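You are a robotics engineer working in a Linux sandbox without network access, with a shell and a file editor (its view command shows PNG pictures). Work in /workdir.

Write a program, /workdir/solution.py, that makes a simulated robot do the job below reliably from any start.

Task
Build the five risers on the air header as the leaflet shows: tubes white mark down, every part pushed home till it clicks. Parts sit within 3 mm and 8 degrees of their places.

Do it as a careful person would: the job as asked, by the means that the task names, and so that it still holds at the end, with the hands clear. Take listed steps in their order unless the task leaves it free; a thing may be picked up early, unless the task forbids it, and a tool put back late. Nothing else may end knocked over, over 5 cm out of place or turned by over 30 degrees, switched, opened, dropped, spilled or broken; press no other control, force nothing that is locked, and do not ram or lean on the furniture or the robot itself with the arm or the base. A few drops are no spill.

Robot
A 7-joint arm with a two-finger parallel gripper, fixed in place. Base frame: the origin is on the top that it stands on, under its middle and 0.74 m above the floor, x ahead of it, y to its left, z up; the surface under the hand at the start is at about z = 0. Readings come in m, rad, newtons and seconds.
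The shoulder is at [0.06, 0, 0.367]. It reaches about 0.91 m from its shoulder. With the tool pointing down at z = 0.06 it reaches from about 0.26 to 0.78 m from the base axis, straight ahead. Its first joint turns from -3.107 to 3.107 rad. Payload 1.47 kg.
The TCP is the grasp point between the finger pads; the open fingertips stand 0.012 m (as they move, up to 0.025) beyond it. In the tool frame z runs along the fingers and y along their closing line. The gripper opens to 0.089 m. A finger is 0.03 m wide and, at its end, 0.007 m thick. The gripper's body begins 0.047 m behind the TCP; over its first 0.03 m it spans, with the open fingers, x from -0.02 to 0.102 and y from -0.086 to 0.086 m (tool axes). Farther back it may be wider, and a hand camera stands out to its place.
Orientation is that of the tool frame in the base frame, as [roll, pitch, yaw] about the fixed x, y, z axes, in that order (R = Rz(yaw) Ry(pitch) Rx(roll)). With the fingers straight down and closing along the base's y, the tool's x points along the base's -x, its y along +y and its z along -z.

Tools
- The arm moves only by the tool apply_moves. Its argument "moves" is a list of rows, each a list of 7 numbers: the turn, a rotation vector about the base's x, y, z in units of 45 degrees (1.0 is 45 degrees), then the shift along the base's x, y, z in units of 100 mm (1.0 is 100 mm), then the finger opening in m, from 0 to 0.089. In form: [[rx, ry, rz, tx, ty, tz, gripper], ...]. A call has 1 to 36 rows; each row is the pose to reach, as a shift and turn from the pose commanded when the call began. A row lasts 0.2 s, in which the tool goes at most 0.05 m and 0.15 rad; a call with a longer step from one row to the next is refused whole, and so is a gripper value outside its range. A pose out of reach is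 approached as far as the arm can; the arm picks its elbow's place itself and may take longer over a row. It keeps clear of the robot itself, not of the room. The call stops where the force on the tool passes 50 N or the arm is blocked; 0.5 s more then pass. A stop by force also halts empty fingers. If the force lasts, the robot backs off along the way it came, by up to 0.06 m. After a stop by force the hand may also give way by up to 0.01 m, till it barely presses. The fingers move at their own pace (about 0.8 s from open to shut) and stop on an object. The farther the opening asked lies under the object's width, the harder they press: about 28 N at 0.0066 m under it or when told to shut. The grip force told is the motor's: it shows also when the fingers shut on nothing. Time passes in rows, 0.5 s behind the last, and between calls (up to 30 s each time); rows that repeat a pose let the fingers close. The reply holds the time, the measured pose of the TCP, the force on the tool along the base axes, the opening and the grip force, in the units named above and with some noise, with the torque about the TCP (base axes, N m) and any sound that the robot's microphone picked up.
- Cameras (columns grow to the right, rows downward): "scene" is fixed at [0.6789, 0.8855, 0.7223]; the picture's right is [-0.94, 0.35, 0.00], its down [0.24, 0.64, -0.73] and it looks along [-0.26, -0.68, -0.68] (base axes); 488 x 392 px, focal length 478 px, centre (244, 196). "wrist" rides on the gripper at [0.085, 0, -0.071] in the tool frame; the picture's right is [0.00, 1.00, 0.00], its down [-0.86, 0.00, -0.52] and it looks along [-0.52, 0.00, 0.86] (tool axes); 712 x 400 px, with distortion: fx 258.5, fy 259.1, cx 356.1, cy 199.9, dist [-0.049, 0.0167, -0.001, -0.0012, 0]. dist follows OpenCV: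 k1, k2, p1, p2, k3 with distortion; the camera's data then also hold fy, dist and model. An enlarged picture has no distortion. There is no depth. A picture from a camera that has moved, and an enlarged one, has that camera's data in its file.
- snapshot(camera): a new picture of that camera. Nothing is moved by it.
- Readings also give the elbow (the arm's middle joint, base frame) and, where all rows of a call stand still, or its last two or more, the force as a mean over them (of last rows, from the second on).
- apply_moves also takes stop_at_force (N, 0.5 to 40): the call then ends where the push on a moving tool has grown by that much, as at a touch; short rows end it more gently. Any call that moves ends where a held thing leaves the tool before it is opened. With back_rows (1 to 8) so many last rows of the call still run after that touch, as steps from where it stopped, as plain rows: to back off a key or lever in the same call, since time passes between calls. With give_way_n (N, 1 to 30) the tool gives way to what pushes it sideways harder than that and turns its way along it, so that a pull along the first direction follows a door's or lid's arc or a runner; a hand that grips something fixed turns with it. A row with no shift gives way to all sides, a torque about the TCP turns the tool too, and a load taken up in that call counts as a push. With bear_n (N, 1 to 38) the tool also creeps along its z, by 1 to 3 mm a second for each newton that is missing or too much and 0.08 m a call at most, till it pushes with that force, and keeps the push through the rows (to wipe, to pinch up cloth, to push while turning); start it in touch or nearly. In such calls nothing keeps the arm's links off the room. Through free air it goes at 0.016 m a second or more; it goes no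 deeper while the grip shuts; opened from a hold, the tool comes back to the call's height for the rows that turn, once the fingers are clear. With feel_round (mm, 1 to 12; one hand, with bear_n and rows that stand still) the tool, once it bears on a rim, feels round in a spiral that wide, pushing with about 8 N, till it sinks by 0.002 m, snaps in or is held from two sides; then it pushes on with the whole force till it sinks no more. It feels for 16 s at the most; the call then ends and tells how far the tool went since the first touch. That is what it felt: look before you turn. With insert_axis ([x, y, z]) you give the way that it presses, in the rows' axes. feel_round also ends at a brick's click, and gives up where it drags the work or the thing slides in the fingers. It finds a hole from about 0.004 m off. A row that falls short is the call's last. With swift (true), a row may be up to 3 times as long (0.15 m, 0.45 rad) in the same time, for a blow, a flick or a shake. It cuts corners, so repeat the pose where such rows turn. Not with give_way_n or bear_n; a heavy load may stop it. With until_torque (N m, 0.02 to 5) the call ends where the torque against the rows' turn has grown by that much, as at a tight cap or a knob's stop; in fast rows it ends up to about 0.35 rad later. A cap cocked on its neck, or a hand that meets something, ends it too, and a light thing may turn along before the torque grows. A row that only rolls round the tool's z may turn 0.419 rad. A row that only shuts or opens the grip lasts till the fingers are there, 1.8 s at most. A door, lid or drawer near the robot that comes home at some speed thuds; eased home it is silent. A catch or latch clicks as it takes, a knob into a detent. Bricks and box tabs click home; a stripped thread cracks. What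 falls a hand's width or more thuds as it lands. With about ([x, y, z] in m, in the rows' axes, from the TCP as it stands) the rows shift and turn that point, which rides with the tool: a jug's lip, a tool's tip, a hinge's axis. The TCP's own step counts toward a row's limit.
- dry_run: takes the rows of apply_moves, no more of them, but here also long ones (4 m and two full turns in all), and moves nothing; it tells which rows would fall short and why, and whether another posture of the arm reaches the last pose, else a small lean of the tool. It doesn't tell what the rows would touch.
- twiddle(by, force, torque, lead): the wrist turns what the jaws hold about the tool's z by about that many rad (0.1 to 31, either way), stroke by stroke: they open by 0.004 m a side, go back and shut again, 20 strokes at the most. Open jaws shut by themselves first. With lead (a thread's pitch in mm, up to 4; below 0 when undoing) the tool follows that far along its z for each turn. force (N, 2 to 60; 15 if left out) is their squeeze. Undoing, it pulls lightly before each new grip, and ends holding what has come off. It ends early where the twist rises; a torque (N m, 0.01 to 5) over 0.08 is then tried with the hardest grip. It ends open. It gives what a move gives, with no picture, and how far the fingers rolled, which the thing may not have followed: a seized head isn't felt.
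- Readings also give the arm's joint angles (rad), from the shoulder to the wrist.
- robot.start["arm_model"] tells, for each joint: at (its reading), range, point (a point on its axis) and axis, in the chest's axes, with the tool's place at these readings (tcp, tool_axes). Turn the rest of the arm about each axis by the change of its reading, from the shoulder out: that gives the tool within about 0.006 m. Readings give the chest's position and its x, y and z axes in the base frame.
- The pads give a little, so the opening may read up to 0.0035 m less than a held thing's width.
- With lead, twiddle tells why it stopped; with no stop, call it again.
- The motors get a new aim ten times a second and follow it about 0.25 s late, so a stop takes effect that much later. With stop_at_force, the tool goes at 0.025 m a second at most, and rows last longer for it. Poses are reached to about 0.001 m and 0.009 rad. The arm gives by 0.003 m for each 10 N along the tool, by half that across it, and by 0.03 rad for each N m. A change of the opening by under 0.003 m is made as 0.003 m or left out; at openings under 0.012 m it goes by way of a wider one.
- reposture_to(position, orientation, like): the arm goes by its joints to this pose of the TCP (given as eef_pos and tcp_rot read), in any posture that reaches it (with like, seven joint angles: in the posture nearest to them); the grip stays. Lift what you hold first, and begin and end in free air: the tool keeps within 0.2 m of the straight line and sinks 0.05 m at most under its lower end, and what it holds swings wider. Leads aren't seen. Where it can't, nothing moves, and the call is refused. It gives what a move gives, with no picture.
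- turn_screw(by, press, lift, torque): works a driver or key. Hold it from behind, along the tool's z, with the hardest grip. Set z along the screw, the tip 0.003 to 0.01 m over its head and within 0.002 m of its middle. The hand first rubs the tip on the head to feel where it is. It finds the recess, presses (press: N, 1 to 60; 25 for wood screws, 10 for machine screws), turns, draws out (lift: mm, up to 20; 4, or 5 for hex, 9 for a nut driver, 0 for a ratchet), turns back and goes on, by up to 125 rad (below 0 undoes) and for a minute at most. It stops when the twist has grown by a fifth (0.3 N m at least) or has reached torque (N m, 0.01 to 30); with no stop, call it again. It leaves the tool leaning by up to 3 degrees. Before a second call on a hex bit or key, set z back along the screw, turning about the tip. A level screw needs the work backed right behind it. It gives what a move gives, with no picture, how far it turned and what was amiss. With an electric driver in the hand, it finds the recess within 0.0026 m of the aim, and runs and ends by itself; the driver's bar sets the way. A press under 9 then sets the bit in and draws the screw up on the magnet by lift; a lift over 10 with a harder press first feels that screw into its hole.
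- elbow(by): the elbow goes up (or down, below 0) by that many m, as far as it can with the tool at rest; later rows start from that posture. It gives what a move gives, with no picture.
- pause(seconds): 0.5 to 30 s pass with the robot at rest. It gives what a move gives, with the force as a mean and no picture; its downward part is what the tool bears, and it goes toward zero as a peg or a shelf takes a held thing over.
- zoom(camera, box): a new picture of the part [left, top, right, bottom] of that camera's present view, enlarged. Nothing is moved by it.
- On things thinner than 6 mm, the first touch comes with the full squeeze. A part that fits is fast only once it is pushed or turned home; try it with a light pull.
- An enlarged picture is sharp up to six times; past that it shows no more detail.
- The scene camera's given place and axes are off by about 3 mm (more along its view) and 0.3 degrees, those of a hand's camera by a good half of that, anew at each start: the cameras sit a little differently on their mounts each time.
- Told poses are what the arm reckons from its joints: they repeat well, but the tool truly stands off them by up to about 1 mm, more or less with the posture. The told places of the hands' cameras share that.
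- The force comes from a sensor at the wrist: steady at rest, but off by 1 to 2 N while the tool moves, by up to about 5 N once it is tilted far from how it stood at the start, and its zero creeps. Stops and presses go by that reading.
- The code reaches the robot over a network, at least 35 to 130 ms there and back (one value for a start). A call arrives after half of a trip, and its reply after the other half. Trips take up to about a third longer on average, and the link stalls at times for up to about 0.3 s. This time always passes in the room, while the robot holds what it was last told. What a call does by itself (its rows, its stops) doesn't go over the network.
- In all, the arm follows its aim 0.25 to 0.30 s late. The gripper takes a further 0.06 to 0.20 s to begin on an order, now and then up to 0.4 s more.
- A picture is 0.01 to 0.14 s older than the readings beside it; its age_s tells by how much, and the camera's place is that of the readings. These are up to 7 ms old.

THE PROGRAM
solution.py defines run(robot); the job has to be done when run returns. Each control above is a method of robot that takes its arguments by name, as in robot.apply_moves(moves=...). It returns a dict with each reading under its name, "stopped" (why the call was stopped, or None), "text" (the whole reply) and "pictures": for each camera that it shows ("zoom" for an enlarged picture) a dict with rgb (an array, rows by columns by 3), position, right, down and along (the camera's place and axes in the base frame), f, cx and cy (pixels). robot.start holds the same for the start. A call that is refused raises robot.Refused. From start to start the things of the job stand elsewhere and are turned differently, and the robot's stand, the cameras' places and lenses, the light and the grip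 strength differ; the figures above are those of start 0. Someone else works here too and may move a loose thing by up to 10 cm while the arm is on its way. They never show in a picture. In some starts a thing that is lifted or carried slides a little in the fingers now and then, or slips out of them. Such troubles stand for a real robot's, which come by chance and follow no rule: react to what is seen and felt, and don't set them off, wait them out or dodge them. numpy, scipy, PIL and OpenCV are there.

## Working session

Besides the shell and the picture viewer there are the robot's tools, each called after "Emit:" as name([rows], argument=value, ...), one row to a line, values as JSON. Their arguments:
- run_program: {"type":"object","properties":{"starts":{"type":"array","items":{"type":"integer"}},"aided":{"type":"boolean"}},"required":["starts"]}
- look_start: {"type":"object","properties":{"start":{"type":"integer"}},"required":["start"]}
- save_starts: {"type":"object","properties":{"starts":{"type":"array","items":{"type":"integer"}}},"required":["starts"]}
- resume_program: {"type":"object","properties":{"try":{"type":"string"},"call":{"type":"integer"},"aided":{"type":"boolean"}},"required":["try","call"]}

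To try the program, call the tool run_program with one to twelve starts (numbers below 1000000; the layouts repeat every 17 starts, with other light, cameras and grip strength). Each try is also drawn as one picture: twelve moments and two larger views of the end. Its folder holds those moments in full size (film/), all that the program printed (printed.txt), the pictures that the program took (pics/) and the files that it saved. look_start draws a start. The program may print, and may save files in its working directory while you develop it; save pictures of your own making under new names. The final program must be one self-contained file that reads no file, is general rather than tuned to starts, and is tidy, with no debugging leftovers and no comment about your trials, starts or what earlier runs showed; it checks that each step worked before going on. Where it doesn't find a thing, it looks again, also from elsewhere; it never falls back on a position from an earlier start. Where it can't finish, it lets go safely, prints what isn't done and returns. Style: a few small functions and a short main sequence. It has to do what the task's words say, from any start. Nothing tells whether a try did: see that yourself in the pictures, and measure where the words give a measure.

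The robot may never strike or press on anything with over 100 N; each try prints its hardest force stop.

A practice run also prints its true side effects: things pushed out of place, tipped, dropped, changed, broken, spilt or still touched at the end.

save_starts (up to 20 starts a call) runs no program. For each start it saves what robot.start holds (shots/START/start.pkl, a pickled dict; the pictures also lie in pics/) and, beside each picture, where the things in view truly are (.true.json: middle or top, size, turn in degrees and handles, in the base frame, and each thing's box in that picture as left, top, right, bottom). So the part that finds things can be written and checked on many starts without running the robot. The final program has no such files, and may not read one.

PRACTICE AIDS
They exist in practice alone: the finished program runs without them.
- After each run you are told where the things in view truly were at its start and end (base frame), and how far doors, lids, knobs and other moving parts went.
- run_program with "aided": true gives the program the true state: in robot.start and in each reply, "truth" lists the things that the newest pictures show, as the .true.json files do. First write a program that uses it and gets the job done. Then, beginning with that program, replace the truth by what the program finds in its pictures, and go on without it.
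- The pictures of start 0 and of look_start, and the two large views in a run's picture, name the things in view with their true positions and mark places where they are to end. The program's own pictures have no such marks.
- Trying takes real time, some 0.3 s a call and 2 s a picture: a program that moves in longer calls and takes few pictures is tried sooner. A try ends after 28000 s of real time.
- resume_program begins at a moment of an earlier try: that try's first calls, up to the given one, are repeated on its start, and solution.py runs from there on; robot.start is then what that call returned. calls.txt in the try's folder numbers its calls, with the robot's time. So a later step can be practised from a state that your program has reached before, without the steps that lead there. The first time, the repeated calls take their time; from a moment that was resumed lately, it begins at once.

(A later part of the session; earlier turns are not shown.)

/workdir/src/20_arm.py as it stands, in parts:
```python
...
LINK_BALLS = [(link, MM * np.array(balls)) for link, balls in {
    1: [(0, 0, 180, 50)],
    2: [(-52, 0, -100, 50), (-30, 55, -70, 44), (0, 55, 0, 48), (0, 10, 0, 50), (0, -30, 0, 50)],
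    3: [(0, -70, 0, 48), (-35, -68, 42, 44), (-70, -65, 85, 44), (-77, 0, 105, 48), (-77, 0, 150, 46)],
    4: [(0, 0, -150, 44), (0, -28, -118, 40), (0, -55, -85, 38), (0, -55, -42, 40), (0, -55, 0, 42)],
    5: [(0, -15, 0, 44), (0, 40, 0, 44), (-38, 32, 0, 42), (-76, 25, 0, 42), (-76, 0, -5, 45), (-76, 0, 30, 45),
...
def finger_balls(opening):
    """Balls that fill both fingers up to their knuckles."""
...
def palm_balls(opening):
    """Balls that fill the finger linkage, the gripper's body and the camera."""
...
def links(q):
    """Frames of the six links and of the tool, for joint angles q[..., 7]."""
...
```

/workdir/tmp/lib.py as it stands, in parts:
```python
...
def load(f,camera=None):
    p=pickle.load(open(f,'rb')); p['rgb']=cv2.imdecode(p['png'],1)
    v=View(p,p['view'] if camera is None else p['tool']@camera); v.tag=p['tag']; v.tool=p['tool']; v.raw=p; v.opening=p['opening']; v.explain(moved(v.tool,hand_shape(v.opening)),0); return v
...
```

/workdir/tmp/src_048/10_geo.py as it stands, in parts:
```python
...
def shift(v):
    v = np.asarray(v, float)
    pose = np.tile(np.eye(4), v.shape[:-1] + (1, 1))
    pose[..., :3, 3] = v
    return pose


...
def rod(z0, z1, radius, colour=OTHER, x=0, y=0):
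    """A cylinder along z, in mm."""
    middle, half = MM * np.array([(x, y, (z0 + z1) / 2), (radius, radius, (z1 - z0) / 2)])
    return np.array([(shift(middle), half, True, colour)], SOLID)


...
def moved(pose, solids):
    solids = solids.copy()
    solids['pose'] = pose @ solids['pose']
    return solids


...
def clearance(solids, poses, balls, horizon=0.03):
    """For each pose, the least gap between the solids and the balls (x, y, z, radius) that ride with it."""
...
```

View /workdir/tmp/cap2.png

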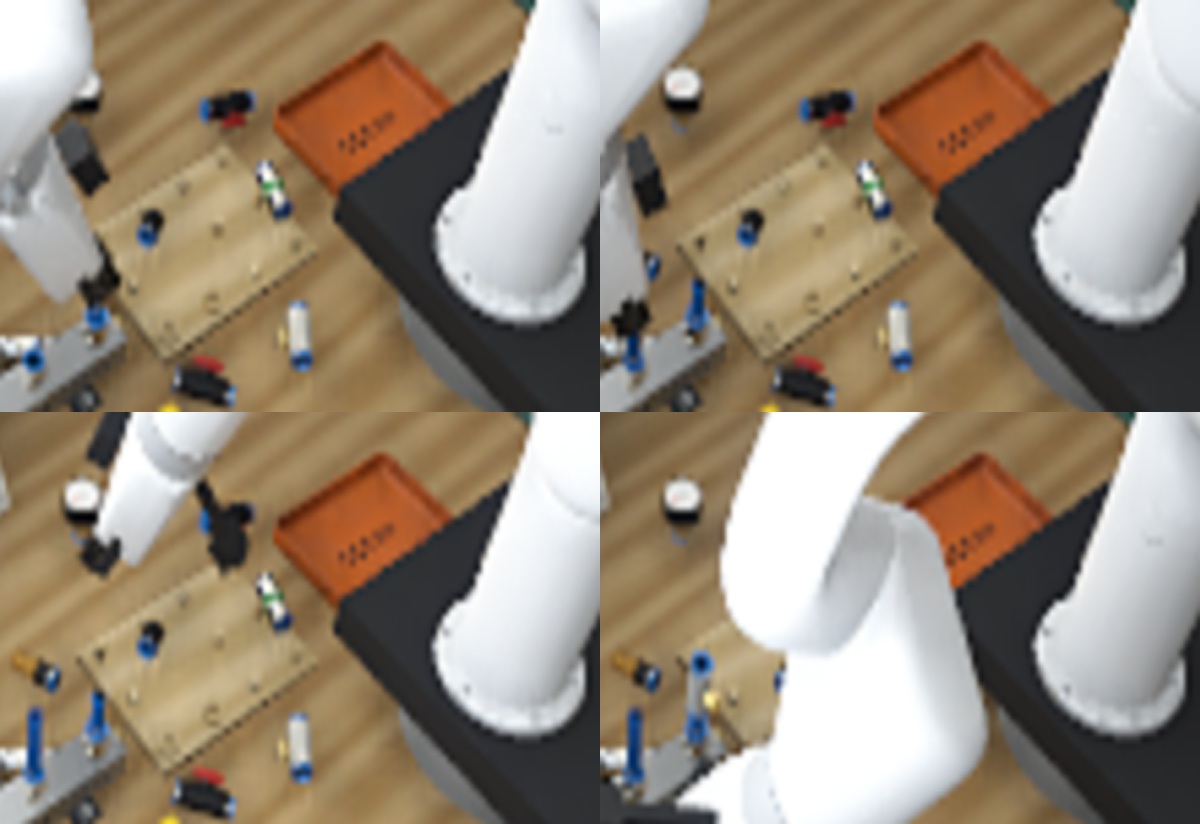

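```bash
cd /workdir && sed -n 112,143p runs/050_start5012/log.txt | cut -c1-170; cat > tmp/t33.py <<'E'
from lib import *
cap=moved(shift([.254,-.2496,.0104]),rod(0,20,14))
for n in range(72,82):
    p=pickle.load(open('runs/050_start5012/v%03d.pkl'%n,'rb')); F=links(p['q'][None]); o=p['opening']
    g=min(clearance(cap,F[l],b,horizon=.5)[0] for l,b in LINK_BALLS+[(6,finger_balls(o)),(6,palm_balls(o))])
    print(n,p['tag'],'gap to the cap %.0f mm'%(g*1000),(p['tool'][:3,3]*1000).round())
E
export OMP_NUM_THREADS=1 OPENBLAS_NUM_THREADS=1; python tmp/t33.py
```

```text
 255 271 == P5 white valve
 255 271   go for white valve at [197.7 -91.3  10.3] b-75 sk0 t15 r-0 cost 9.7 jaws [20.8 30.8]
 263 283   look v075 resting white valve [-0.  -0.1 -0.1][-0.3  0.2  0.2] share 0.66
 265 284     take_hold t=370 [211.2 -74.2  31.1] F [-0.4, 0.3, 0.0] T [-0.04, -0.06, -0.03] o 0.0308 
 265 285     take_hold t=371 [211.2 -74.2  30.9] F [-0.43, 0.44, -0.01] T [-0.08, -0.05, -0.03] o 0.0207 
 265 285   held, opening 0.0207
 283 298   look v076 held white valve [-0.1  0.1 -0.1][ 0.1 -0.4  0.1] share 0.69
 284 299   look v077 fast short tube [-0.1  0.2 -0. ][ 0. -0. -0.] share 0.72
 285 300     insert t=391 [ 359.8 -207.9   95.9] F [-0.5, 0.1, -0.1] T [-0.02, -0.01, -0.07] o 0.0207 
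 287 301     insert t=393 [ 359.8 -208.    78.3] F [-0.8, 0.0, 0.1] T [-0.03, -0.01, -0.11] o 0.0207 
 287 301   in direct [ 0.2 -0.3  0.2] F [-0.8, 0.0, 0.1]
 288 302     let_go t=394 [ 359.8 -207.9   78.3] F [-0.7, -0.11, 0.18] T [-0.01, -0.02, -0.1] o 0.0304 
 289 303     let_go t=397 [ 330.6 -257.8   93.2] F [-0.9, -0.1, 0.3] T [-0.01, -0.02, -0.11] o 0.0304 
 290 304   look v078 seated white valve [ 0.1 -0.  -0.6][ 0.  -0.1  0.2] share 0.62
 290 304   twist -51
 290 304   go for white valve at [ 370.  -190.1   97.8] b0 sk0 t0 r0 cost 0.4 jaws [20.8 30.8]
 295 310   look v079 seated white valve [ 0.2 -0.6  0. ][-0.1 -0.1  0.1] share 0.63
 296 311     take_hold t=408 [ 369.4 -190.5  137.1] F [-0.6, 0.1, -0.2] T [0.0, -0.09, -0.01] o 0.0304 
 297 312     take_hold t=409 [ 369.4 -190.6  137.1] F [-0.55, 0.05, -0.14] T [0.0, -0.05, -0.01] o 0.0207 
 297 312   held, opening 0.0207
 299 314     let_go t=412 [ 369.3 -190.4  137.1] F [-0.32, 0.37, -0.38] T [-0.06, -0.04, -0.02] o 0.0308 
 300 315     let_go t=415 [ 369.4 -190.1  197.4] F [-0.3, 0.3, -0.4] T [-0.03, -0.03, -0.02] o 0.0308 
 301 316   look v080 seated white valve [ 0.8 -0.4 -0.1][-0.2 -0.2 -0.6] share 0.62
 301 316   twisted to 0.7
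 306 321     press t=425 [ 370.4 -190.1  147.7] F [-0.3, 0.5, -0.1] T [-0.05, -0.05, -0.01] o 0.0 ["stopped in row 26: the force on the tool changed by as much as was ask
 307 322     bear_down t=427 [ 369.3 -189.2  147.3] F [0.1, -0.52, 6.61] T [-0.05, -0.08, -0.01] o 0.0 
 309 323     bear_down t=428 [ 368.5 -188.9  147.4] F [1.23, -1.43, 11.79] T [-0.11, -0.14, -0.01] o 0.0 
 310 324     bear_down t=430 [ 368.9 -188.6  147.2] F [1.01, -2.1, 19.63] T [-0.14, -0.02, -0.01] o 0.0 
 312 325     bear_down t=431 [ 367.9 -188.1  146.7] F [0.46, -1.76, 25.64] T [-0.12, -0.08, -0.02] o 0.0 
 313 326     bear_down t=432 [ 368.  -188.4  145.9] F [1.47, -1.12, 30.71] T [-0.11, -0.07, -0.01] o 0.0 ['heard: snap']
 314 327     bear_down t=434 [ 369.8 -189.7  147.1] F [-0.5, 0.1, -0.5] T [0.01, -0.06, -0.02] o 0.0 
 314 327   pressed from z 147.7 peak 31 click
72 aim gap to the cap 248 mm [ 574. -188.  174.]
73 aim gap to the cap 248 mm [ 574. -188.  174.]
74 let_go gap to the cap 226 mm [ 542. -180.  174.]
75 stand_off gap to the cap 138 mm [202. -86.  89.]
76 aim gap to the cap 70 mm [ 359. -208.  128.]
77 aim gap to the cap 70 mm [ 359. -208.  128.]
78 let_go gap to the cap 57 mm [ 331. -258.   93.]
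79 stand_off gap to the cap 170 mm [ 370. -190.  197.]
80 let_go gap to the cap 169 mm [ 369. -190.  197.]
81 stand_off gap to the cap 129 mm [  90. -252.   92.]
```

```bash
cd /workdir && cat src/*.py > solution.py && cp solution.py tmp/solution_051.py && cp -r src tmp/src_051 && python -m py_compile solution.py && md5sum solution.py && diff solution.py tmp/solution_048.py; awk 'length>120' solution.py | wc -l; grep -n "open(\|pickle\|truth\|signal" solution.py | head; ls runs | grep -c "start50\(1[3-9]\|2[0-9]\)"
```

```text
6bbc52c9b86cf3d2b4b2a682d98334fe  solution.py
179d178
< SHUNNED = collections.deque(maxlen=4)  # postures that the robot declined; plans avoid their elbow and wrist angles
319,320d317
<     for posture in SHUNNED:
<         gap[(np.abs(track - posture)[..., 3:].max(-1) < 0.4).any(1)] = 0
532d528
<         SHUNNED.clear()
603d598
<         SHUNNED.append(q)
0
0
```

Emit:
run_program(starts=[5013,5014,5015,5016,5017,5018,5019,5020,5021,5022,5028,5029])

```text
start 5013: the program ran to its end; ended at 1592 s after 1059 calls; force stops 0; side effects: none; picture: runs/051_start5013/film.png
truly, at the start (base frame, m): short blue tube middle [0.188, -0.239, 0.031], turned 0.0 degrees; green-banded check valve middle [0.478, -0.065, 0.01], turned -42.0 degrees; short blue tube middle [0.228, -0.239, 0.031], turned 0.0 degrees; push-in gauge middle [0.69, -0.016, 0.022], turned 170.0 degrees; long blue tube middle [0.188, -0.149, 0.044], turned 0.0 degrees; red-handled valve middle [0.783, -0.199, 0.02], turned -130.0 degrees; short blue tube middle [0.268, -0.239, 0.031], turned 0.0 degrees; push-in coupler middle [0.779, -0.041, 0.01], turned 171.0 degrees; yellow dust plug middle [0.648, -0.353, 0.01], turned -72.0 degrees;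 long blue tube middle [0.228, -0.149, 0.044], turned 0.0 degrees; black end cap middle [0.863, -0.059, 0.01], turned 14.0 degrees; long blue tube middle [0.268, -0.149, 0.044], turned 0.0 degrees; red-handled valve middle [0.725, -0.197, 0.02], turned 171.0 degrees; short blue tube middle [0.188, -0.194, 0.031], turned 0.0 degrees; push-in coupler middle [0.803, -0.325, 0.01], turned -140.0 degrees; yellow dust plug middle [0.484, -0.284, 0.01], turned 107.0 degrees
truly, at the end (base frame, m): short blue tube middle [0.56, -0.21, 0.164], turned -168.0 degrees; green-banded check valve middle [0.35, -0.21, 0.097], turned 165.0 degrees; short blue tube middle [0.63, -0.21, 0.132], turned -131.0 degrees; push-in gauge middle [0.35, -0.21, 0.164], turned -162.0 degrees; long blue tube middle [0.56, -0.21, 0.075], turned 178.0 degrees; red-handled valve middle [0.56, -0.217, 0.126], turned 1.0 degrees; short blue tube middle [0.63, -0.21, 0.062], turned -94.0 degrees; push-in coupler middle [0.56, -0.21, 0.204], turned 68.0 degrees; yellow dust plug middle [0.56, -0.21, 0.236], turned -66.0 degrees; long blue tube middle [0.49, -0.21, 0.075], turned -60.0 degrees; black end cap middle [0.49, -0.21, 0.111], turned -52.0 degrees; long blue tube middle [0.42, -0.21, 0.075], turned 14.0 degrees; red-handled valve middle [0.42, -0.217, 0.126], turned 1.0 degrees; short blue tube middle [0.42, -0.21, 0.164], turned 14.0 degrees; push-in coupler middle [0.42, -0.21, 0.204], turned 165.0 degrees; yellow dust plug middle [0.42, -0.21, 0.236], turned 146.0 degrees
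setback: the gauge is not where it was thought to be

start 5014: the program ran to its end; ended at 1555 s after 1053 calls; force stops 0; side effects: none; picture: runs/051_start5014/film.png
truly, at the start (base frame, m): short blue tube middle [0.688, 0.46, 0.031], turned -135.0 degrees; green-banded check valve middle [0.499, 0.071, 0.01], turned -106.0 degrees; short blue tube middle [0.66, 0.432, 0.031], turned -135.0 degrees; push-in gauge middle [0.32, 0.01, 0.032], turned -167.0 degrees; long blue tube middle [0.752, 0.397, 0.044], turned -135.0 degrees; red-handled valve middle [0.187, 0.039, 0.01], turned 37.0 degrees; short blue tube middle [0.631, 0.404, 0.031], turned -135.0 degrees; push-in coupler middle [0.591, 0.18, 0.01], turned 73.0 degrees; yellow dust plug middle [0.361, 0.322, 0.01], turned 52.0 degrees; long blue tube middle [0.723, 0.368, 0.044], turned -135.0 degrees; black end cap middle [0.448, -0.045, 0.01], turned 120.0 degrees; long blue tube middle [0.695, 0.34, 0.044], turned -135.0 degrees; red-handled valve middle [0.274, -0.059, 0.021], turned -36.0 degrees; short blue tube middle [0.72, 0.429, 0.031], turned -135.0 degrees; push-in coupler middle [0.473, 0.018, 0.01], turned -68.0 degrees; yellow dust plug middle [0.391, 0.258, 0.01], turned -104.0 degrees
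truly, at the end (base frame, m): short blue tube middle [0.544, 0.276, 0.164], turned -150.0 degrees; green-banded check valve middle [0.594, 0.325, 0.097], turned 76.0 degrees; short blue tube middle [0.594, 0.325, 0.132], turned -138.0 degrees; push-in gauge middle [0.594, 0.325, 0.164], turned 19.0 degrees; long blue tube middle [0.544, 0.276, 0.075], turned -149.0 degrees; red-handled valve middle [0.54, 0.281, 0.126], turned -137.0 degrees; short blue tube middle [0.594, 0.325, 0.062], turned -137.0 degrees; push-in coupler middle [0.544, 0.276, 0.204], turned 38.0 degrees; yellow dust plug middle [0.544, 0.276, 0.236], turned 99.0 degrees; long blue tube middle [0.495, 0.226, 0.075], turned -134.0 degrees; black end cap middle [0.495, 0.226, 0.111], turned 42.0 degrees; long blue tube middle [0.445, 0.177, 0.075], turned 72.0 degrees; red-handled valve middle [0.441, 0.181, 0.126], turned -135.0 degrees; short blue tube middle [0.445, 0.177, 0.164], turned 64.0 degrees; push-in coupler middle [0.445, 0.177, 0.204], turned -169.0 degrees; yellow dust plug middle [0.445, 0.177, 0.236], turned -135.0 degrees
setback: the part slipped out of the fingers
setback: the short tube could not be gripped
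setback: the part slipped out of the fingers
setback: the part slipped out of the fingers
setback: the coupler is not where it was thought to be

start 5015: the program ran to its end; ended at 1339 s after 891 calls; force stops 0; side effects: none; picture: runs/051_start5015/film.png
truly, at the start (base frame, m): short blue tube middle [0.688, 0.46, 0.031], turned -135.0 degrees; green-banded check valve middle [0.327, -0.12, 0.01], turned -107.0 degrees; short blue tube middle [0.66, 0.432, 0.031], turned -135.0 degrees; push-in gauge middle [0.517, 0.035, 0.022], turned 122.0 degrees; long blue tube middle [0.752, 0.397, 0.044], turned -135.0 degrees; red-handled valve middle [0.208, 0.069, 0.012], turned 88.0 degrees; short blue tube middle [0.631, 0.404, 0.031], turned -135.0 degrees; push-in coupler middle [0.393, -0.063, 0.01], turned 157.0 degrees; yellow dust plug middle [0.602, 0.171, 0.01], turned 108.0 degrees; long blue tube middle [0.723, 0.368, 0.044], turned -135.0 degrees; black end cap middle [0.433, 0.269, 0.01], turned -111.0 degrees; long blue tube middle [0.695, 0.34, 0.044], turned -135.0 degrees; red-handled valve middle [0.254, 0.114, 0.01], turned 11.0 degrees; short blue tube middle [0.72, 0.429, 0.031], turned -135.0 degrees; push-in coupler middle [0.265, -0.065, 0.02], turned 131.0 degrees; yellow dust plug middle [0.312, -0.177, 0.01], turned 116.0 degrees
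truly, at the end (base frame, m): short blue tube middle [0.544, 0.276, 0.164], turned -150.0 degrees; green-banded check valve middle [0.594, 0.325, 0.097], turned 60.0 degrees; short blue tube middle [0.594, 0.325, 0.132], turned -133.0 degrees; push-in gauge middle [0.594, 0.325, 0.164], turned -73.0 degrees; long blue tube middle [0.544, 0.276, 0.075], turned -161.0 degrees; red-handled valve middle [0.54, 0.28, 0.126], turned -135.0 degrees; push-in coupler middle [0.445, 0.177, 0.204], turned 0.0 degrees; yellow dust plug middle [0.445, 0.177, 0.236], turned 179.0 degrees; long blue tube middle [0.495, 0.226, 0.075], turned -131.0 degrees; black end cap middle [0.495, 0.226, 0.111], turned 55.0 degrees; long blue tube middle [0.445, 0.177, 0.075], turned 74.0 degrees; red-handled valve middle [0.441, 0.181, 0.126], turned -136.0 degrees; short blue tube middle [0.445, 0.177, 0.164], turned 66.0 degrees; push-in coupler middle [0.544, 0.276, 0.204], turned 56.0 degrees; yellow dust plug middle [0.544, 0.276, 0.236], turned -20.0 degrees; short blue tube middle [0.396, 0.127, 0.132], turned 74.0 degrees

start 5016: the program ran to its end; ended at 1677 s after 1079 calls; force stops 0; side effects: none; picture: runs/051_start5016/film.png
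truly, at the start (base frame, m): short blue tube middle [0.812, -0.161, 0.031], turned -180.0 degrees; green-banded check valve middle [0.438, -0.108, 0.01], turned 16.0 degrees; short blue tube middle [0.772, -0.161, 0.031], turned -180.0 degrees; push-in gauge middle [0.285, -0.226, 0.032], turned -156.0 degrees; long blue tube middle [0.812, -0.251, 0.044], turned -180.0 degrees; red-handled valve middle [0.526, -0.273, 0.012], turned -35.0 degrees; short blue tube middle [0.732, -0.161, 0.031], turned -180.0 degrees; push-in coupler middle [0.395, -0.11, 0.01], turned 151.0 degrees; yellow dust plug middle [0.203, -0.242, 0.02], turned 20.0 degrees; long blue tube middle [0.772, -0.251, 0.044], turned -180.0 degrees; black end cap middle [0.144, -0.121, 0.01], turned 82.0 degrees; long blue tube middle [0.732, -0.251, 0.044], turned -180.0 degrees; red-handled valve middle [0.401, -0.352, 0.01], turned 28.0 degrees; short blue tube middle [0.812, -0.206, 0.031], turned -180.0 degrees; push-in coupler middle [0.281, -0.088, 0.01], turned 94.0 degrees; yellow dust plug middle [0.342, -0.339, 0.01], turned 91.0 degrees
truly, at the end (base frame, m): short blue tube middle [0.58, -0.19, 0.164], turned 171.0 degrees; green-banded check valve middle [0.65, -0.19, 0.097], turned 17.0 degrees; short blue tube middle [0.65, -0.19, 0.132], turned 159.0 degrees; push-in gauge middle [0.65, -0.19, 0.164], turned 104.0 degrees; long blue tube middle [0.58, -0.19, 0.075], turned 165.0 degrees; red-handled valve middle [0.44, -0.183, 0.126], turned -176.0 degrees; short blue tube middle [0.65, -0.19, 0.062], turned -166.0 degrees; push-in coupler middle [0.44, -0.19, 0.204], turned -59.0 degrees; yellow dust plug middle [0.58, -0.19, 0.236], turned -151.0 degrees; long blue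 tube middle [0.51, -0.19, 0.075], turned -180.0 degrees; black end cap middle [0.51, -0.19, 0.111], turned 108.0 degrees; long blue tube middle [0.44, -0.19, 0.075], turned 15.0 degrees; red-handled valve middle [0.58, -0.183, 0.126], turned -178.0 degrees; short blue tube middle [0.44, -0.19, 0.164], turned -62.0 degrees; push-in coupler middle [0.58, -0.19, 0.204], turned 31.0 degrees; yellow dust plug middle [0.44, -0.19, 0.236], turned 73.0 degrees
setback: the part slipped out of the fingers
setback: the red valve could not be gripped
setback: the part slipped out of the fingers

start 5017: the program ran to its end; ended at 1406 s after 972 calls; force stops 0; side effects: none; picture: runs/051_start5017/film.png
truly, at the start (base frame, m): short blue tube middle [0.617, 0.39, 0.031], turned -135.0 degrees; green-banded check valve middle [0.4, 0.19, 0.01], turned 115.0 degrees; short blue tube middle [0.589, 0.361, 0.031], turned -135.0 degrees; push-in gauge middle [0.202, -0.168, 0.032], turned 162.0 degrees; long blue tube middle [0.681, 0.326, 0.044], turned -135.0 degrees; red-handled valve middle [0.569, 0.14, 0.012], turned 97.0 degrees; short blue tube middle [0.561, 0.333, 0.031], turned -135.0 degrees; push-in coupler middle [0.291, -0.231, 0.01], turned -39.0 degrees; yellow dust plug middle [0.184, -0.083, 0.02], turned -68.0 degrees; long blue tube middle [0.653, 0.298, 0.044], turned -135.0 degrees; black end cap middle [0.438, 0.116, 0.01], turned 77.0 degrees; long blue tube middle [0.624, 0.269, 0.044], turned -135.0 degrees; red-handled valve middle [0.289, -0.147, 0.013], turned -128.0 degrees; short blue tube middle [0.649, 0.358, 0.031], turned -135.0 degrees; push-in coupler middle [0.28, 0.172, 0.01], turned 37.0 degrees; yellow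 dust plug middle [0.493, 0.066, 0.01], turned 4.0 degrees
truly, at the end (base frame, m): green-banded check valve middle [0.523, 0.255, 0.097], turned 60.0 degrees; short blue tube middle [0.325, 0.057, 0.132], turned 44.0 degrees; push-in gauge middle [0.523, 0.255, 0.164], turned 48.0 degrees; long blue tube middle [0.375, 0.106, 0.075], turned 45.0 degrees; red-handled valve middle [0.469, 0.21, 0.126], turned -135.0 degrees; push-in coupler middle [0.375, 0.106, 0.204], turned -119.0 degrees; yellow dust plug middle [0.375, 0.106, 0.236], turned -87.0 degrees; long blue tube middle [0.424, 0.156, 0.075], turned 104.0 degrees; black end cap middle [0.424, 0.156, 0.111], turned 48.0 degrees; long blue tube middle [0.474, 0.205, 0.075], turned 13.0 degrees; red-handled valve middle [0.37, 0.111, 0.126], turned -136.0 degrees; push-in coupler middle [0.474, 0.205, 0.204], turned 41.0 degrees; yellow dust plug middle [0.474, 0.205, 0.236], turned 39.0 degrees; short blue tube middle [0.523, 0.255, 0.132], turned -120.0 degrees; white flow valve middle [0.321, 0.061, 0.097], turned -134.0 degrees; bronze silencer middle [0.325, 0.057, 0.168], turned -136.0 degrees
setback: the part slipped out of the fingers

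start 5018: the program ran to its end; ended at 1348 s after 908 calls; force stops 0; side effects: none; picture: runs/051_start5018/film.png
truly, at the start (base frame, m): short blue tube middle [0.188, 0.161, 0.031], turned 0.0 degrees; green-banded check valve middle [0.465, 0.37, 0.01], turned -93.0 degrees; short blue tube middle [0.228, 0.161, 0.031], turned 0.0 degrees; push-in gauge middle [0.696, 0.199, 0.032], turned 41.0 degrees; long blue tube middle [0.188, 0.251, 0.044], turned 0.0 degrees; red-handled valve middle [0.595, 0.349, 0.01], turned -160.0 degrees; short blue tube middle [0.268, 0.161, 0.031], turned 0.0 degrees; push-in coupler middle [0.75, 0.336, 0.01], turned 83.0 degrees; yellow dust plug middle [0.566, 0.232, 0.009], turned 68.0 degrees; long blue tube middle [0.228, 0.251, 0.044], turned 0.0 degrees; black end cap middle [0.516, 0.1, 0.01], turned -70.0 degrees; long blue tube middle [0.268, 0.251, 0.044], turned 0.0 degrees; red-handled valve middle [0.878, 0.095, 0.01], turned -131.0 degrees; short blue tube middle [0.188, 0.206, 0.031], turned 0.0 degrees; push-in coupler middle [0.629, 0.064, 0.01], turned -76.0 degrees; yellow dust plug middle [0.509, 0.045, 0.01], turned 66.0 degrees
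truly, at the end (base frame, m): green-banded check valve middle [0.35, 0.19, 0.097], turned -161.0 degrees; short blue tube middle [0.35, 0.19, 0.132], turned -18.0 degrees; push-in gauge middle [0.35, 0.19, 0.164], turned 102.0 degrees; long blue tube middle [0.42, 0.19, 0.075], turned 4.0 degrees; red-handled valve middle [0.56, 0.183, 0.126], turned 1.0 degrees; push-in coupler middle [0.42, 0.19, 0.204], turned 101.0 degrees; yellow dust plug middle [0.42, 0.19, 0.236], turned 60.0 degrees; long blue tube middle [0.49, 0.19, 0.075], turned 17.0 degrees; black end cap middle [0.49, 0.19, 0.111], turned 164.0 degrees; long blue tube middle [0.56, 0.19, 0.075], turned 159.0 degrees; red-handled valve middle [0.42, 0.183, 0.126], turned 2.0 degrees; push-in coupler middle [0.56, 0.19, 0.204], turned 153.0 degrees; yellow dust plug middle [0.56, 0.19, 0.236], turned -110.0 degrees; short blue tube middle [0.63, 0.19, 0.132], turned 176.0 degrees; white flow valve middle [0.63, 0.184, 0.097], turned -3.0 degrees; bronze silencer middle [0.63, 0.19, 0.168], turned 180.0 degrees

start 5019: the program ran to its end; ended at 1412 s after 952 calls; force stops 0; side effects: none; picture: runs/051_start5019/film.png
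truly, at the start (base frame, m): short blue tube middle [0.138, -0.289, 0.031], turned 0.0 degrees; green-banded check valve middle [0.561, -0.112, 0.01], turned -155.0 degrees; short blue tube middle [0.178, -0.289, 0.031], turned 0.0 degrees; push-in gauge middle [0.519, -0.207, 0.018], turned 21.0 degrees; long blue tube middle [0.138, -0.199, 0.044], turned 0.0 degrees; red-handled valve middle [0.322, -0.097, 0.012], turned 122.0 degrees; short blue tube middle [0.218, -0.289, 0.031], turned 0.0 degrees; push-in coupler middle [0.648, -0.133, 0.01], turned -79.0 degrees; yellow dust plug middle [0.776, -0.401, 0.01], turned 9.0 degrees; long blue tube middle [0.178, -0.199, 0.044], turned 0.0 degrees; black end cap middle [0.688, -0.238, 0.02], turned 93.0 degrees; long blue tube middle [0.218, -0.199, 0.044], turned 0.0 degrees; red-handled valve middle [0.848, -0.243, 0.012], turned -7.0 degrees; short blue tube middle [0.138, -0.244, 0.031], turned 0.0 degrees; push-in coupler middle [0.492, -0.158, 0.01], turned 148.0 degrees; yellow dust plug middle [0.477, -0.426, 0.01], turned 149.0 degrees
truly, at the end (base frame, m): green-banded check valve middle [0.3, -0.26, 0.097], turned 166.0 degrees; short blue tube middle [0.3, -0.26, 0.132], turned 15.0 degrees; push-in gauge middle [0.3, -0.26, 0.164], turned 78.0 degrees; long blue tube middle [0.37, -0.26, 0.075], turned 45.0 degrees; red-handled valve middle [0.51, -0.267, 0.126], turned -1.0 degrees; push-in coupler middle [0.37, -0.26, 0.204], turned 151.0 degrees; yellow dust plug middle [0.37, -0.26, 0.236], turned 133.0 degrees; long blue tube middle [0.44, -0.26, 0.075], turned 30.0 degrees; black end cap middle [0.44, -0.26, 0.111], turned 152.0 degrees; long blue tube middle [0.51, -0.26, 0.075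], turned -157.0 degrees; red-handled valve middle [0.37, -0.267, 0.126], turned 2.0 degrees; push-in coupler middle [0.51, -0.26, 0.204], turned 30.0 degrees; yellow dust plug middle [0.51, -0.26, 0.236], turned 108.0 degrees; short blue tube middle [0.58, -0.26, 0.132], turned -174.0 degrees; white flow valve middle [0.58, -0.266, 0.097], turned 1.0 degrees; bronze silencer middle [0.58, -0.26, 0.168], turned 16.0 degrees
setback: the red valve is not where it was thought to be

start 5020: the program ran to its end; ended at 1314 s after 882 calls; force stops 0; side effects: none; picture: runs/051_start5020/film.png
truly, at the start (base frame, m): short blue tube middle [0.617, 0.39, 0.031], turned -135.0 degrees; green-banded check valve middle [0.281, 0.106, 0.01], turned -178.0 degrees; short blue tube middle [0.589, 0.361, 0.031], turned -135.0 degrees; push-in gauge middle [0.177, 0.094, 0.022], turned 24.0 degrees; long blue tube middle [0.681, 0.326, 0.044], turned -135.0 degrees; red-handled valve middle [0.397, 0.266, 0.012], turned 65.0 degrees; short blue tube middle [0.561, 0.333, 0.031], turned -135.0 degrees; push-in coupler middle [0.191, -0.254, 0.01], turned 91.0 degrees; yellow dust plug middle [0.189, 0.16, 0.01], turned 62.0 degrees; long blue tube middle [0.653, 0.298, 0.044], turned -135.0 degrees; black end cap middle [0.343, 0.153, 0.01], turned 34.0 degrees; long blue tube middle [0.624, 0.269, 0.044], turned -135.0 degrees; red-handled valve middle [0.296, -0.158, 0.012], turned 80.0 degrees; short blue tube middle [0.649, 0.358, 0.031], turned -135.0 degrees; push-in coupler middle [0.484, 0.052, 0.01], turned 16.0 degrees; yellow dust plug middle [0.245, -0.066, 0.02], turned 42.0 degrees
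truly, at the end (base frame, m): green-banded check valve middle [0.523, 0.255, 0.097], turned -171.0 degrees; short blue tube middle [0.523, 0.255, 0.132], turned -121.0 degrees; push-in gauge middle [0.523, 0.255, 0.164], turned 146.0 degrees; long blue tube middle [0.474, 0.205, 0.075], turned 82.0 degrees; red-handled valve middle [0.37, 0.111, 0.126], turned -136.0 degrees; push-in coupler middle [0.474, 0.205, 0.204], turned 16.0 degrees; yellow dust plug middle [0.375, 0.106, 0.236], turned 30.0 degrees; long blue tube middle [0.424, 0.156, 0.075], turned -13.0 degrees; black end cap middle [0.424, 0.156, 0.111], turned 46.0 degrees; long blue tube middle [0.375, 0.106, 0.075], turned -15.0 degrees; red-handled valve middle [0.469, 0.21, 0.126], turned -136.0 degrees; short blue tube middle [0.375, 0.106, 0.164], turned 75.0 degrees; push-in coupler middle [0.375, 0.106, 0.204], turned -105.0 degrees; yellow dust plug middle [0.474, 0.205, 0.236], turned 117.0 degrees; short blue tube middle [0.325, 0.057, 0.132], turned 48.0 degrees; white flow valve middle [0.321, 0.061, 0.097], turned -137.0 degrees

start 5021: the program ran to its end; ended at 1609 s after 1041 calls; force stops 0; side effects: none; picture: runs/051_start5021/film.png
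truly, at the start (base frame, m): short blue tube middle [-0.001, -0.267, 0.031], turned -45.0 degrees; green-banded check valve middle [0.179, -0.497, 0.01], turned 113.0 degrees; short blue tube middle [0.028, -0.295, 0.031], turned -45.0 degrees; push-in gauge middle [0.12, -0.595, 0.022], turned 122.0 degrees; long blue tube middle [0.063, -0.203, 0.044], turned -45.0 degrees; red-handled valve middle [0.139, -0.446, 0.01], turned 84.0 degrees; short blue tube middle [0.056, -0.323, 0.031], turned -45.0 degrees; push-in coupler middle [0.383, -0.758, 0.01], turned 14.0 degrees; yellow dust plug middle [0.381, -0.695, 0.009], turned 141.0 degrees; long blue tube middle [0.091, -0.231, 0.044], turned -45.0 degrees; black end cap middle [0.346, -0.704, 0.01], turned 80.0 degrees; long blue tube middle [0.12, -0.259, 0.044], turned -45.0 degrees; red-handled valve middle [0.38, -0.466, 0.012], turned 131.0 degrees; short blue tube middle [0.031, -0.235, 0.031], turned -45.0 degrees; push-in coupler middle [0.426, -0.502, 0.01], turned -130.0 degrees; yellow dust plug middle [0.518, -0.446, 0.01], turned -72.0 degrees
truly, at the end (base frame, m): short blue tube middle [0.283, -0.509, 0.164], turned 119.0 degrees; green-banded check valve middle [0.134, -0.361, 0.097], turned 119.0 degrees; short blue tube middle [0.332, -0.559, 0.132], turned 135.0 degrees; push-in gauge middle [0.135, -0.361, 0.164], turned -27.0 degrees; long blue tube middle [0.283, -0.509, 0.075], turned 120.0 degrees; red-handled valve middle [0.179, -0.415, 0.126], turned -45.0 degrees; short blue tube middle [0.332, -0.559, 0.062], turned -141.0 degrees; push-in coupler middle [0.184, -0.41, 0.204], turned -92.0 degrees; yellow dust plug middle [0.184, -0.41, 0.236], turned -48.0 degrees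; long blue tube middle [0.233, -0.46, 0.075], turned -165.0 degrees; black end cap middle [0.233, -0.46, 0.111], turned 119.0 degrees; long blue tube middle [0.184, -0.41, 0.075], turned -37.0 degrees; red-handled valve middle [0.278, -0.514, 0.126], turned -44.0 degrees; short blue tube middle [0.184, -0.41, 0.164], turned -45.0 degrees; push-in coupler middle [0.283, -0.509, 0.204], turned 92.0 degrees; yellow dust plug middle [0.283, -0.509, 0.236], turned -90.0 degrees
setback: the dust plug is not where it was thought to be

start 5022: the program ran to its end; ended at 1585 s after 990 calls; force stops 0; side effects: none; picture: runs/051_start5022/film.png
truly, at the start (base frame, m): short blue tube middle [0.188, -0.239, 0.031], turned 0.0 degrees; green-banded check valve middle [0.426, -0.265, 0.01], turned -91.0 degrees; short blue tube middle [0.228, -0.239, 0.031], turned 0.0 degrees; push-in gauge middle [0.661, -0.335, 0.022], turned -98.0 degrees; long blue tube middle [0.188, -0.149, 0.044], turned 0.0 degrees; red-handled valve middle [0.797, -0.217, 0.02], turned -9.0 degrees; short blue tube middle [0.268, -0.239, 0.031], turned 0.0 degrees; push-in coupler middle [0.687, -0.08, 0.01], turned 13.0 degrees; yellow dust plug middle [0.791, -0.062, 0.01], turned -132.0 degrees; long blue tube middle [0.228, -0.149, 0.044], turned 0.0 degrees; black end cap middle [0.699, -0.041, 0.01], turned -137.0 degrees; long blue tube middle [0.268, -0.149, 0.044], turned 0.0 degrees; red-handled valve middle [0.646, -0.04, 0.01], turned 177.0 degrees; short blue tube middle [0.188, -0.194, 0.031], turned 0.0 degrees; push-in coupler middle [0.586, -0.336, 0.01], turned -63.0 degrees; yellow dust plug middle [0.527, -0.154, 0.01], turned 92.0 degrees
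truly, at the end (base frame, m): green-banded check valve middle [0.35, -0.21, 0.097], turned 167.0 degrees; short blue tube middle [0.63, -0.21, 0.132], turned -135.0 degrees; push-in gauge middle [0.35, -0.21, 0.164], turned 49.0 degrees; long blue tube middle [0.56, -0.21, 0.075], turned 180.0 degrees; red-handled valve middle [0.42, -0.217, 0.126], turned 1.0 degrees; push-in coupler middle [0.56, -0.21, 0.204], turned 30.0 degrees; yellow dust plug middle [0.56, -0.21, 0.236], turned 176.0 degrees; long blue tube middle [0.49, -0.21, 0.075], turned -61.0 degrees; black end cap middle [0.49, -0.21, 0.111], turned -15.0 degrees; long blue tube middle [0.42, -0.21, 0.075], turned 14.0 degrees; red-handled valve middle [0.56, -0.217, 0.126], turned 1.0 degrees; short blue tube middle [0.42, -0.21, 0.164], turned 34.0 degrees; push-in coupler middle [0.42, -0.21, 0.204], turned 165.0 degrees; yellow dust plug middle [0.42, -0.21, 0.236], turned 0.0 degrees; short blue tube middle [0.35, -0.21, 0.132], turned 20.0 degrees; white flow valve middle [0.63, -0.216, 0.097], turned 0.0 degrees
setback: the part slipped out of the fingers

start 5028: the program ran to its end; ended at 1594 s after 1069 calls; force stops 0; side effects: none; picture: runs/051_start5028/film.png
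truly, at the start (base frame, m): short blue tube middle [0.688, 0.46, 0.031], turned -135.0 degrees; green-banded check valve middle [0.569, 0.142, 0.01], turned 76.0 degrees; short blue tube middle [0.66, 0.432, 0.031], turned -135.0 degrees; push-in gauge middle [0.406, 0.264, 0.022], turned 17.0 degrees; long blue tube middle [0.752, 0.397, 0.044], turned -135.0 degrees; red-handled valve middle [0.194, -0.038, 0.015], turned -61.0 degrees; short blue tube middle [0.631, 0.404, 0.031], turned -135.0 degrees; push-in coupler middle [0.489, 0.057, 0.01], turned 89.0 degrees; yellow dust plug middle [0.255, 0.097, 0.01], turned -153.0 degrees; long blue tube middle [0.723, 0.368, 0.044], turned -135.0 degrees; black end cap middle [0.195, 0.038, 0.01], turned 149.0 degrees; long blue tube middle [0.695, 0.34, 0.044], turned -135.0 degrees; red-handled valve middle [0.236, -0.094, 0.01], turned -137.0 degrees; short blue tube middle [0.72, 0.429, 0.031], turned -135.0 degrees; push-in coupler middle [0.412, 0.092, 0.01], turned 109.0 degrees; yellow dust plug middle [0.578, 0.214, 0.01], turned -59.0 degrees
truly, at the end (base frame, m): short blue tube middle [0.544, 0.276, 0.164], turned -156.0 degrees; green-banded check valve middle [0.594, 0.325, 0.097], turned 75.0 degrees; short blue tube middle [0.594, 0.325, 0.132], turned -118.0 degrees; push-in gauge middle [0.594, 0.325, 0.164], turned 153.0 degrees; long blue tube middle [0.544, 0.276, 0.075], turned -156.0 degrees; red-handled valve middle [0.441, 0.181, 0.126], turned -136.0 degrees; short blue tube middle [0.594, 0.325, 0.062], turned -141.0 degrees; push-in coupler middle [0.445, 0.177, 0.204], turned 15.0 degrees; yellow dust plug middle [0.544, 0.276, 0.236], turned 30.0 degrees; long blue tube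 middle [0.495, 0.226, 0.075], turned -137.0 degrees; black end cap middle [0.495, 0.226, 0.111], turned 46.0 degrees; long blue tube middle [0.445, 0.177, 0.075], turned 70.0 degrees; red-handled valve middle [0.54, 0.28, 0.126], turned -135.0 degrees; short blue tube middle [0.445, 0.177, 0.164], turned 89.0 degrees; push-in coupler middle [0.544, 0.276, 0.204], turned 75.0 degrees; yellow dust plug middle [0.445, 0.177, 0.236], turned 38.0 degrees

start 5029: the program ran to its end; ended at 1440 s after 921 calls; force stops 0; side effects: none; picture: runs/051_start5029/film.png
truly, at the start (base frame, m): short blue tube middle [0.812, -0.161, 0.031], turned -180.0 degrees; green-banded check valve middle [0.125, -0.211, 0.02], turned 161.0 degrees; short blue tube middle [0.772, -0.161, 0.031], turned -180.0 degrees; push-in gauge middle [0.228, -0.402, 0.022], turned 133.0 degrees; long blue tube middle [0.812, -0.251, 0.044], turned -180.0 degrees; red-handled valve middle [0.3, -0.11, 0.012], turned 38.0 degrees; short blue tube middle [0.732, -0.161, 0.031], turned -180.0 degrees; push-in coupler middle [0.444, -0.117, 0.01], turned -85.0 degrees; yellow dust plug middle [0.35, -0.101, 0.01], turned -87.0 degrees; long blue tube middle [0.772, -0.251, 0.044], turned -180.0 degrees; black end cap middle [0.254, -0.25, 0.02], turned -59.0 degrees; long blue tube middle [0.732, -0.251, 0.044], turned -180.0 degrees; red-handled valve middle [0.093, -0.314, 0.01], turned 71.0 degrees; short blue tube middle [0.812, -0.206, 0.031], turned -180.0 degrees; push-in coupler middle [0.436, -0.236, 0.012], turned 55.0 degrees; yellow dust plug middle [0.525, -0.106, 0.01], turned 137.0 degrees
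truly, at the end (base frame, m): green-banded check valve middle [0.65, -0.19, 0.097], turned 30.0 degrees; short blue tube middle [0.65, -0.19, 0.132], turned 168.0 degrees; push-in gauge middle [0.65, -0.19, 0.164], turned -68.0 degrees; long blue tube middle [0.58, -0.19, 0.075], turned -180.0 degrees; red-handled valve middle [0.44, -0.183, 0.126], turned 178.0 degrees; push-in coupler middle [0.58, -0.19, 0.204], turned 28.0 degrees; yellow dust plug middle [0.58, -0.19, 0.236], turned 52.0 degrees; long blue tube middle [0.51, -0.19, 0.075], turned 175.0 degrees; black end cap middle [0.51, -0.19, 0.111], turned -1.0 degrees; long blue tube middle [0.44, -0.19, 0.075], turned 20.0 degrees; red-handled valve middle [0.58, -0.183, 0.126], turned 179.0 degrees; push-in coupler middle [0.44, -0.19, 0.204], turned -63.0 degrees; yellow dust plug middle [0.44, -0.19, 0.236], turned 55.0 degrees; short blue tube middle [0.37, -0.19, 0.132], turned 29.0 degrees; white flow valve middle [0.37, -0.184, 0.097], turned 179.0 degrees; bronze silencer middle [0.37, -0.19, 0.168], turned 159.0 degrees
```

```bash
cd /workdir && python - <<'E'
import cv2,numpy as np,glob,os
D=sorted(glob.glob('runs/051_start*')); tiles=[]
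for d in D:
    im=cv2.imread(sorted(glob.glob(d+'/film/*.png'))[-1]); hsv=cv2.cvtColor(im,cv2.COLOR_BGR2HSV)
    t=im[:,76:564].copy(); t=cv2.resize(t,None,fx=1.6,fy=1.6,interpolation=cv2.INTER_CUBIC)
    cv2.putText(t,d[-4:],(5,22),0,.8,(0,255,255),2); tiles.append(t)
for k in range(3):
    T=tiles[4*k:4*k+4]; cv2.imwrite('tmp/end%d.png'%k,np.vstack([np.hstack(T[:2]),np.hstack(T[2:])]))
E
cat runs/051_start*/printed.txt | sort | uniq -c; grep -l "not done" runs/051_start*/printed.txt; md5sum solution.py tmp/solution_051.py
```

```text
      1 setback: the coupler is not where it was thought to be
      1 setback: the dust plug is not where it was thought to be
      1 setback: the gauge is not where it was thought to be
      7 setback: the part slipped out of the fingers
      1 setback: the red valve could not be gripped
      1 setback: the red valve is not where it was thought to be
      1 setback: the short tube could not be gripped
6bbc52c9b86cf3d2b4b2a682d98334fe  solution.py
6bbc52c9b86cf3d2b4b2a682d98334fe  tmp/solution_051.py
```

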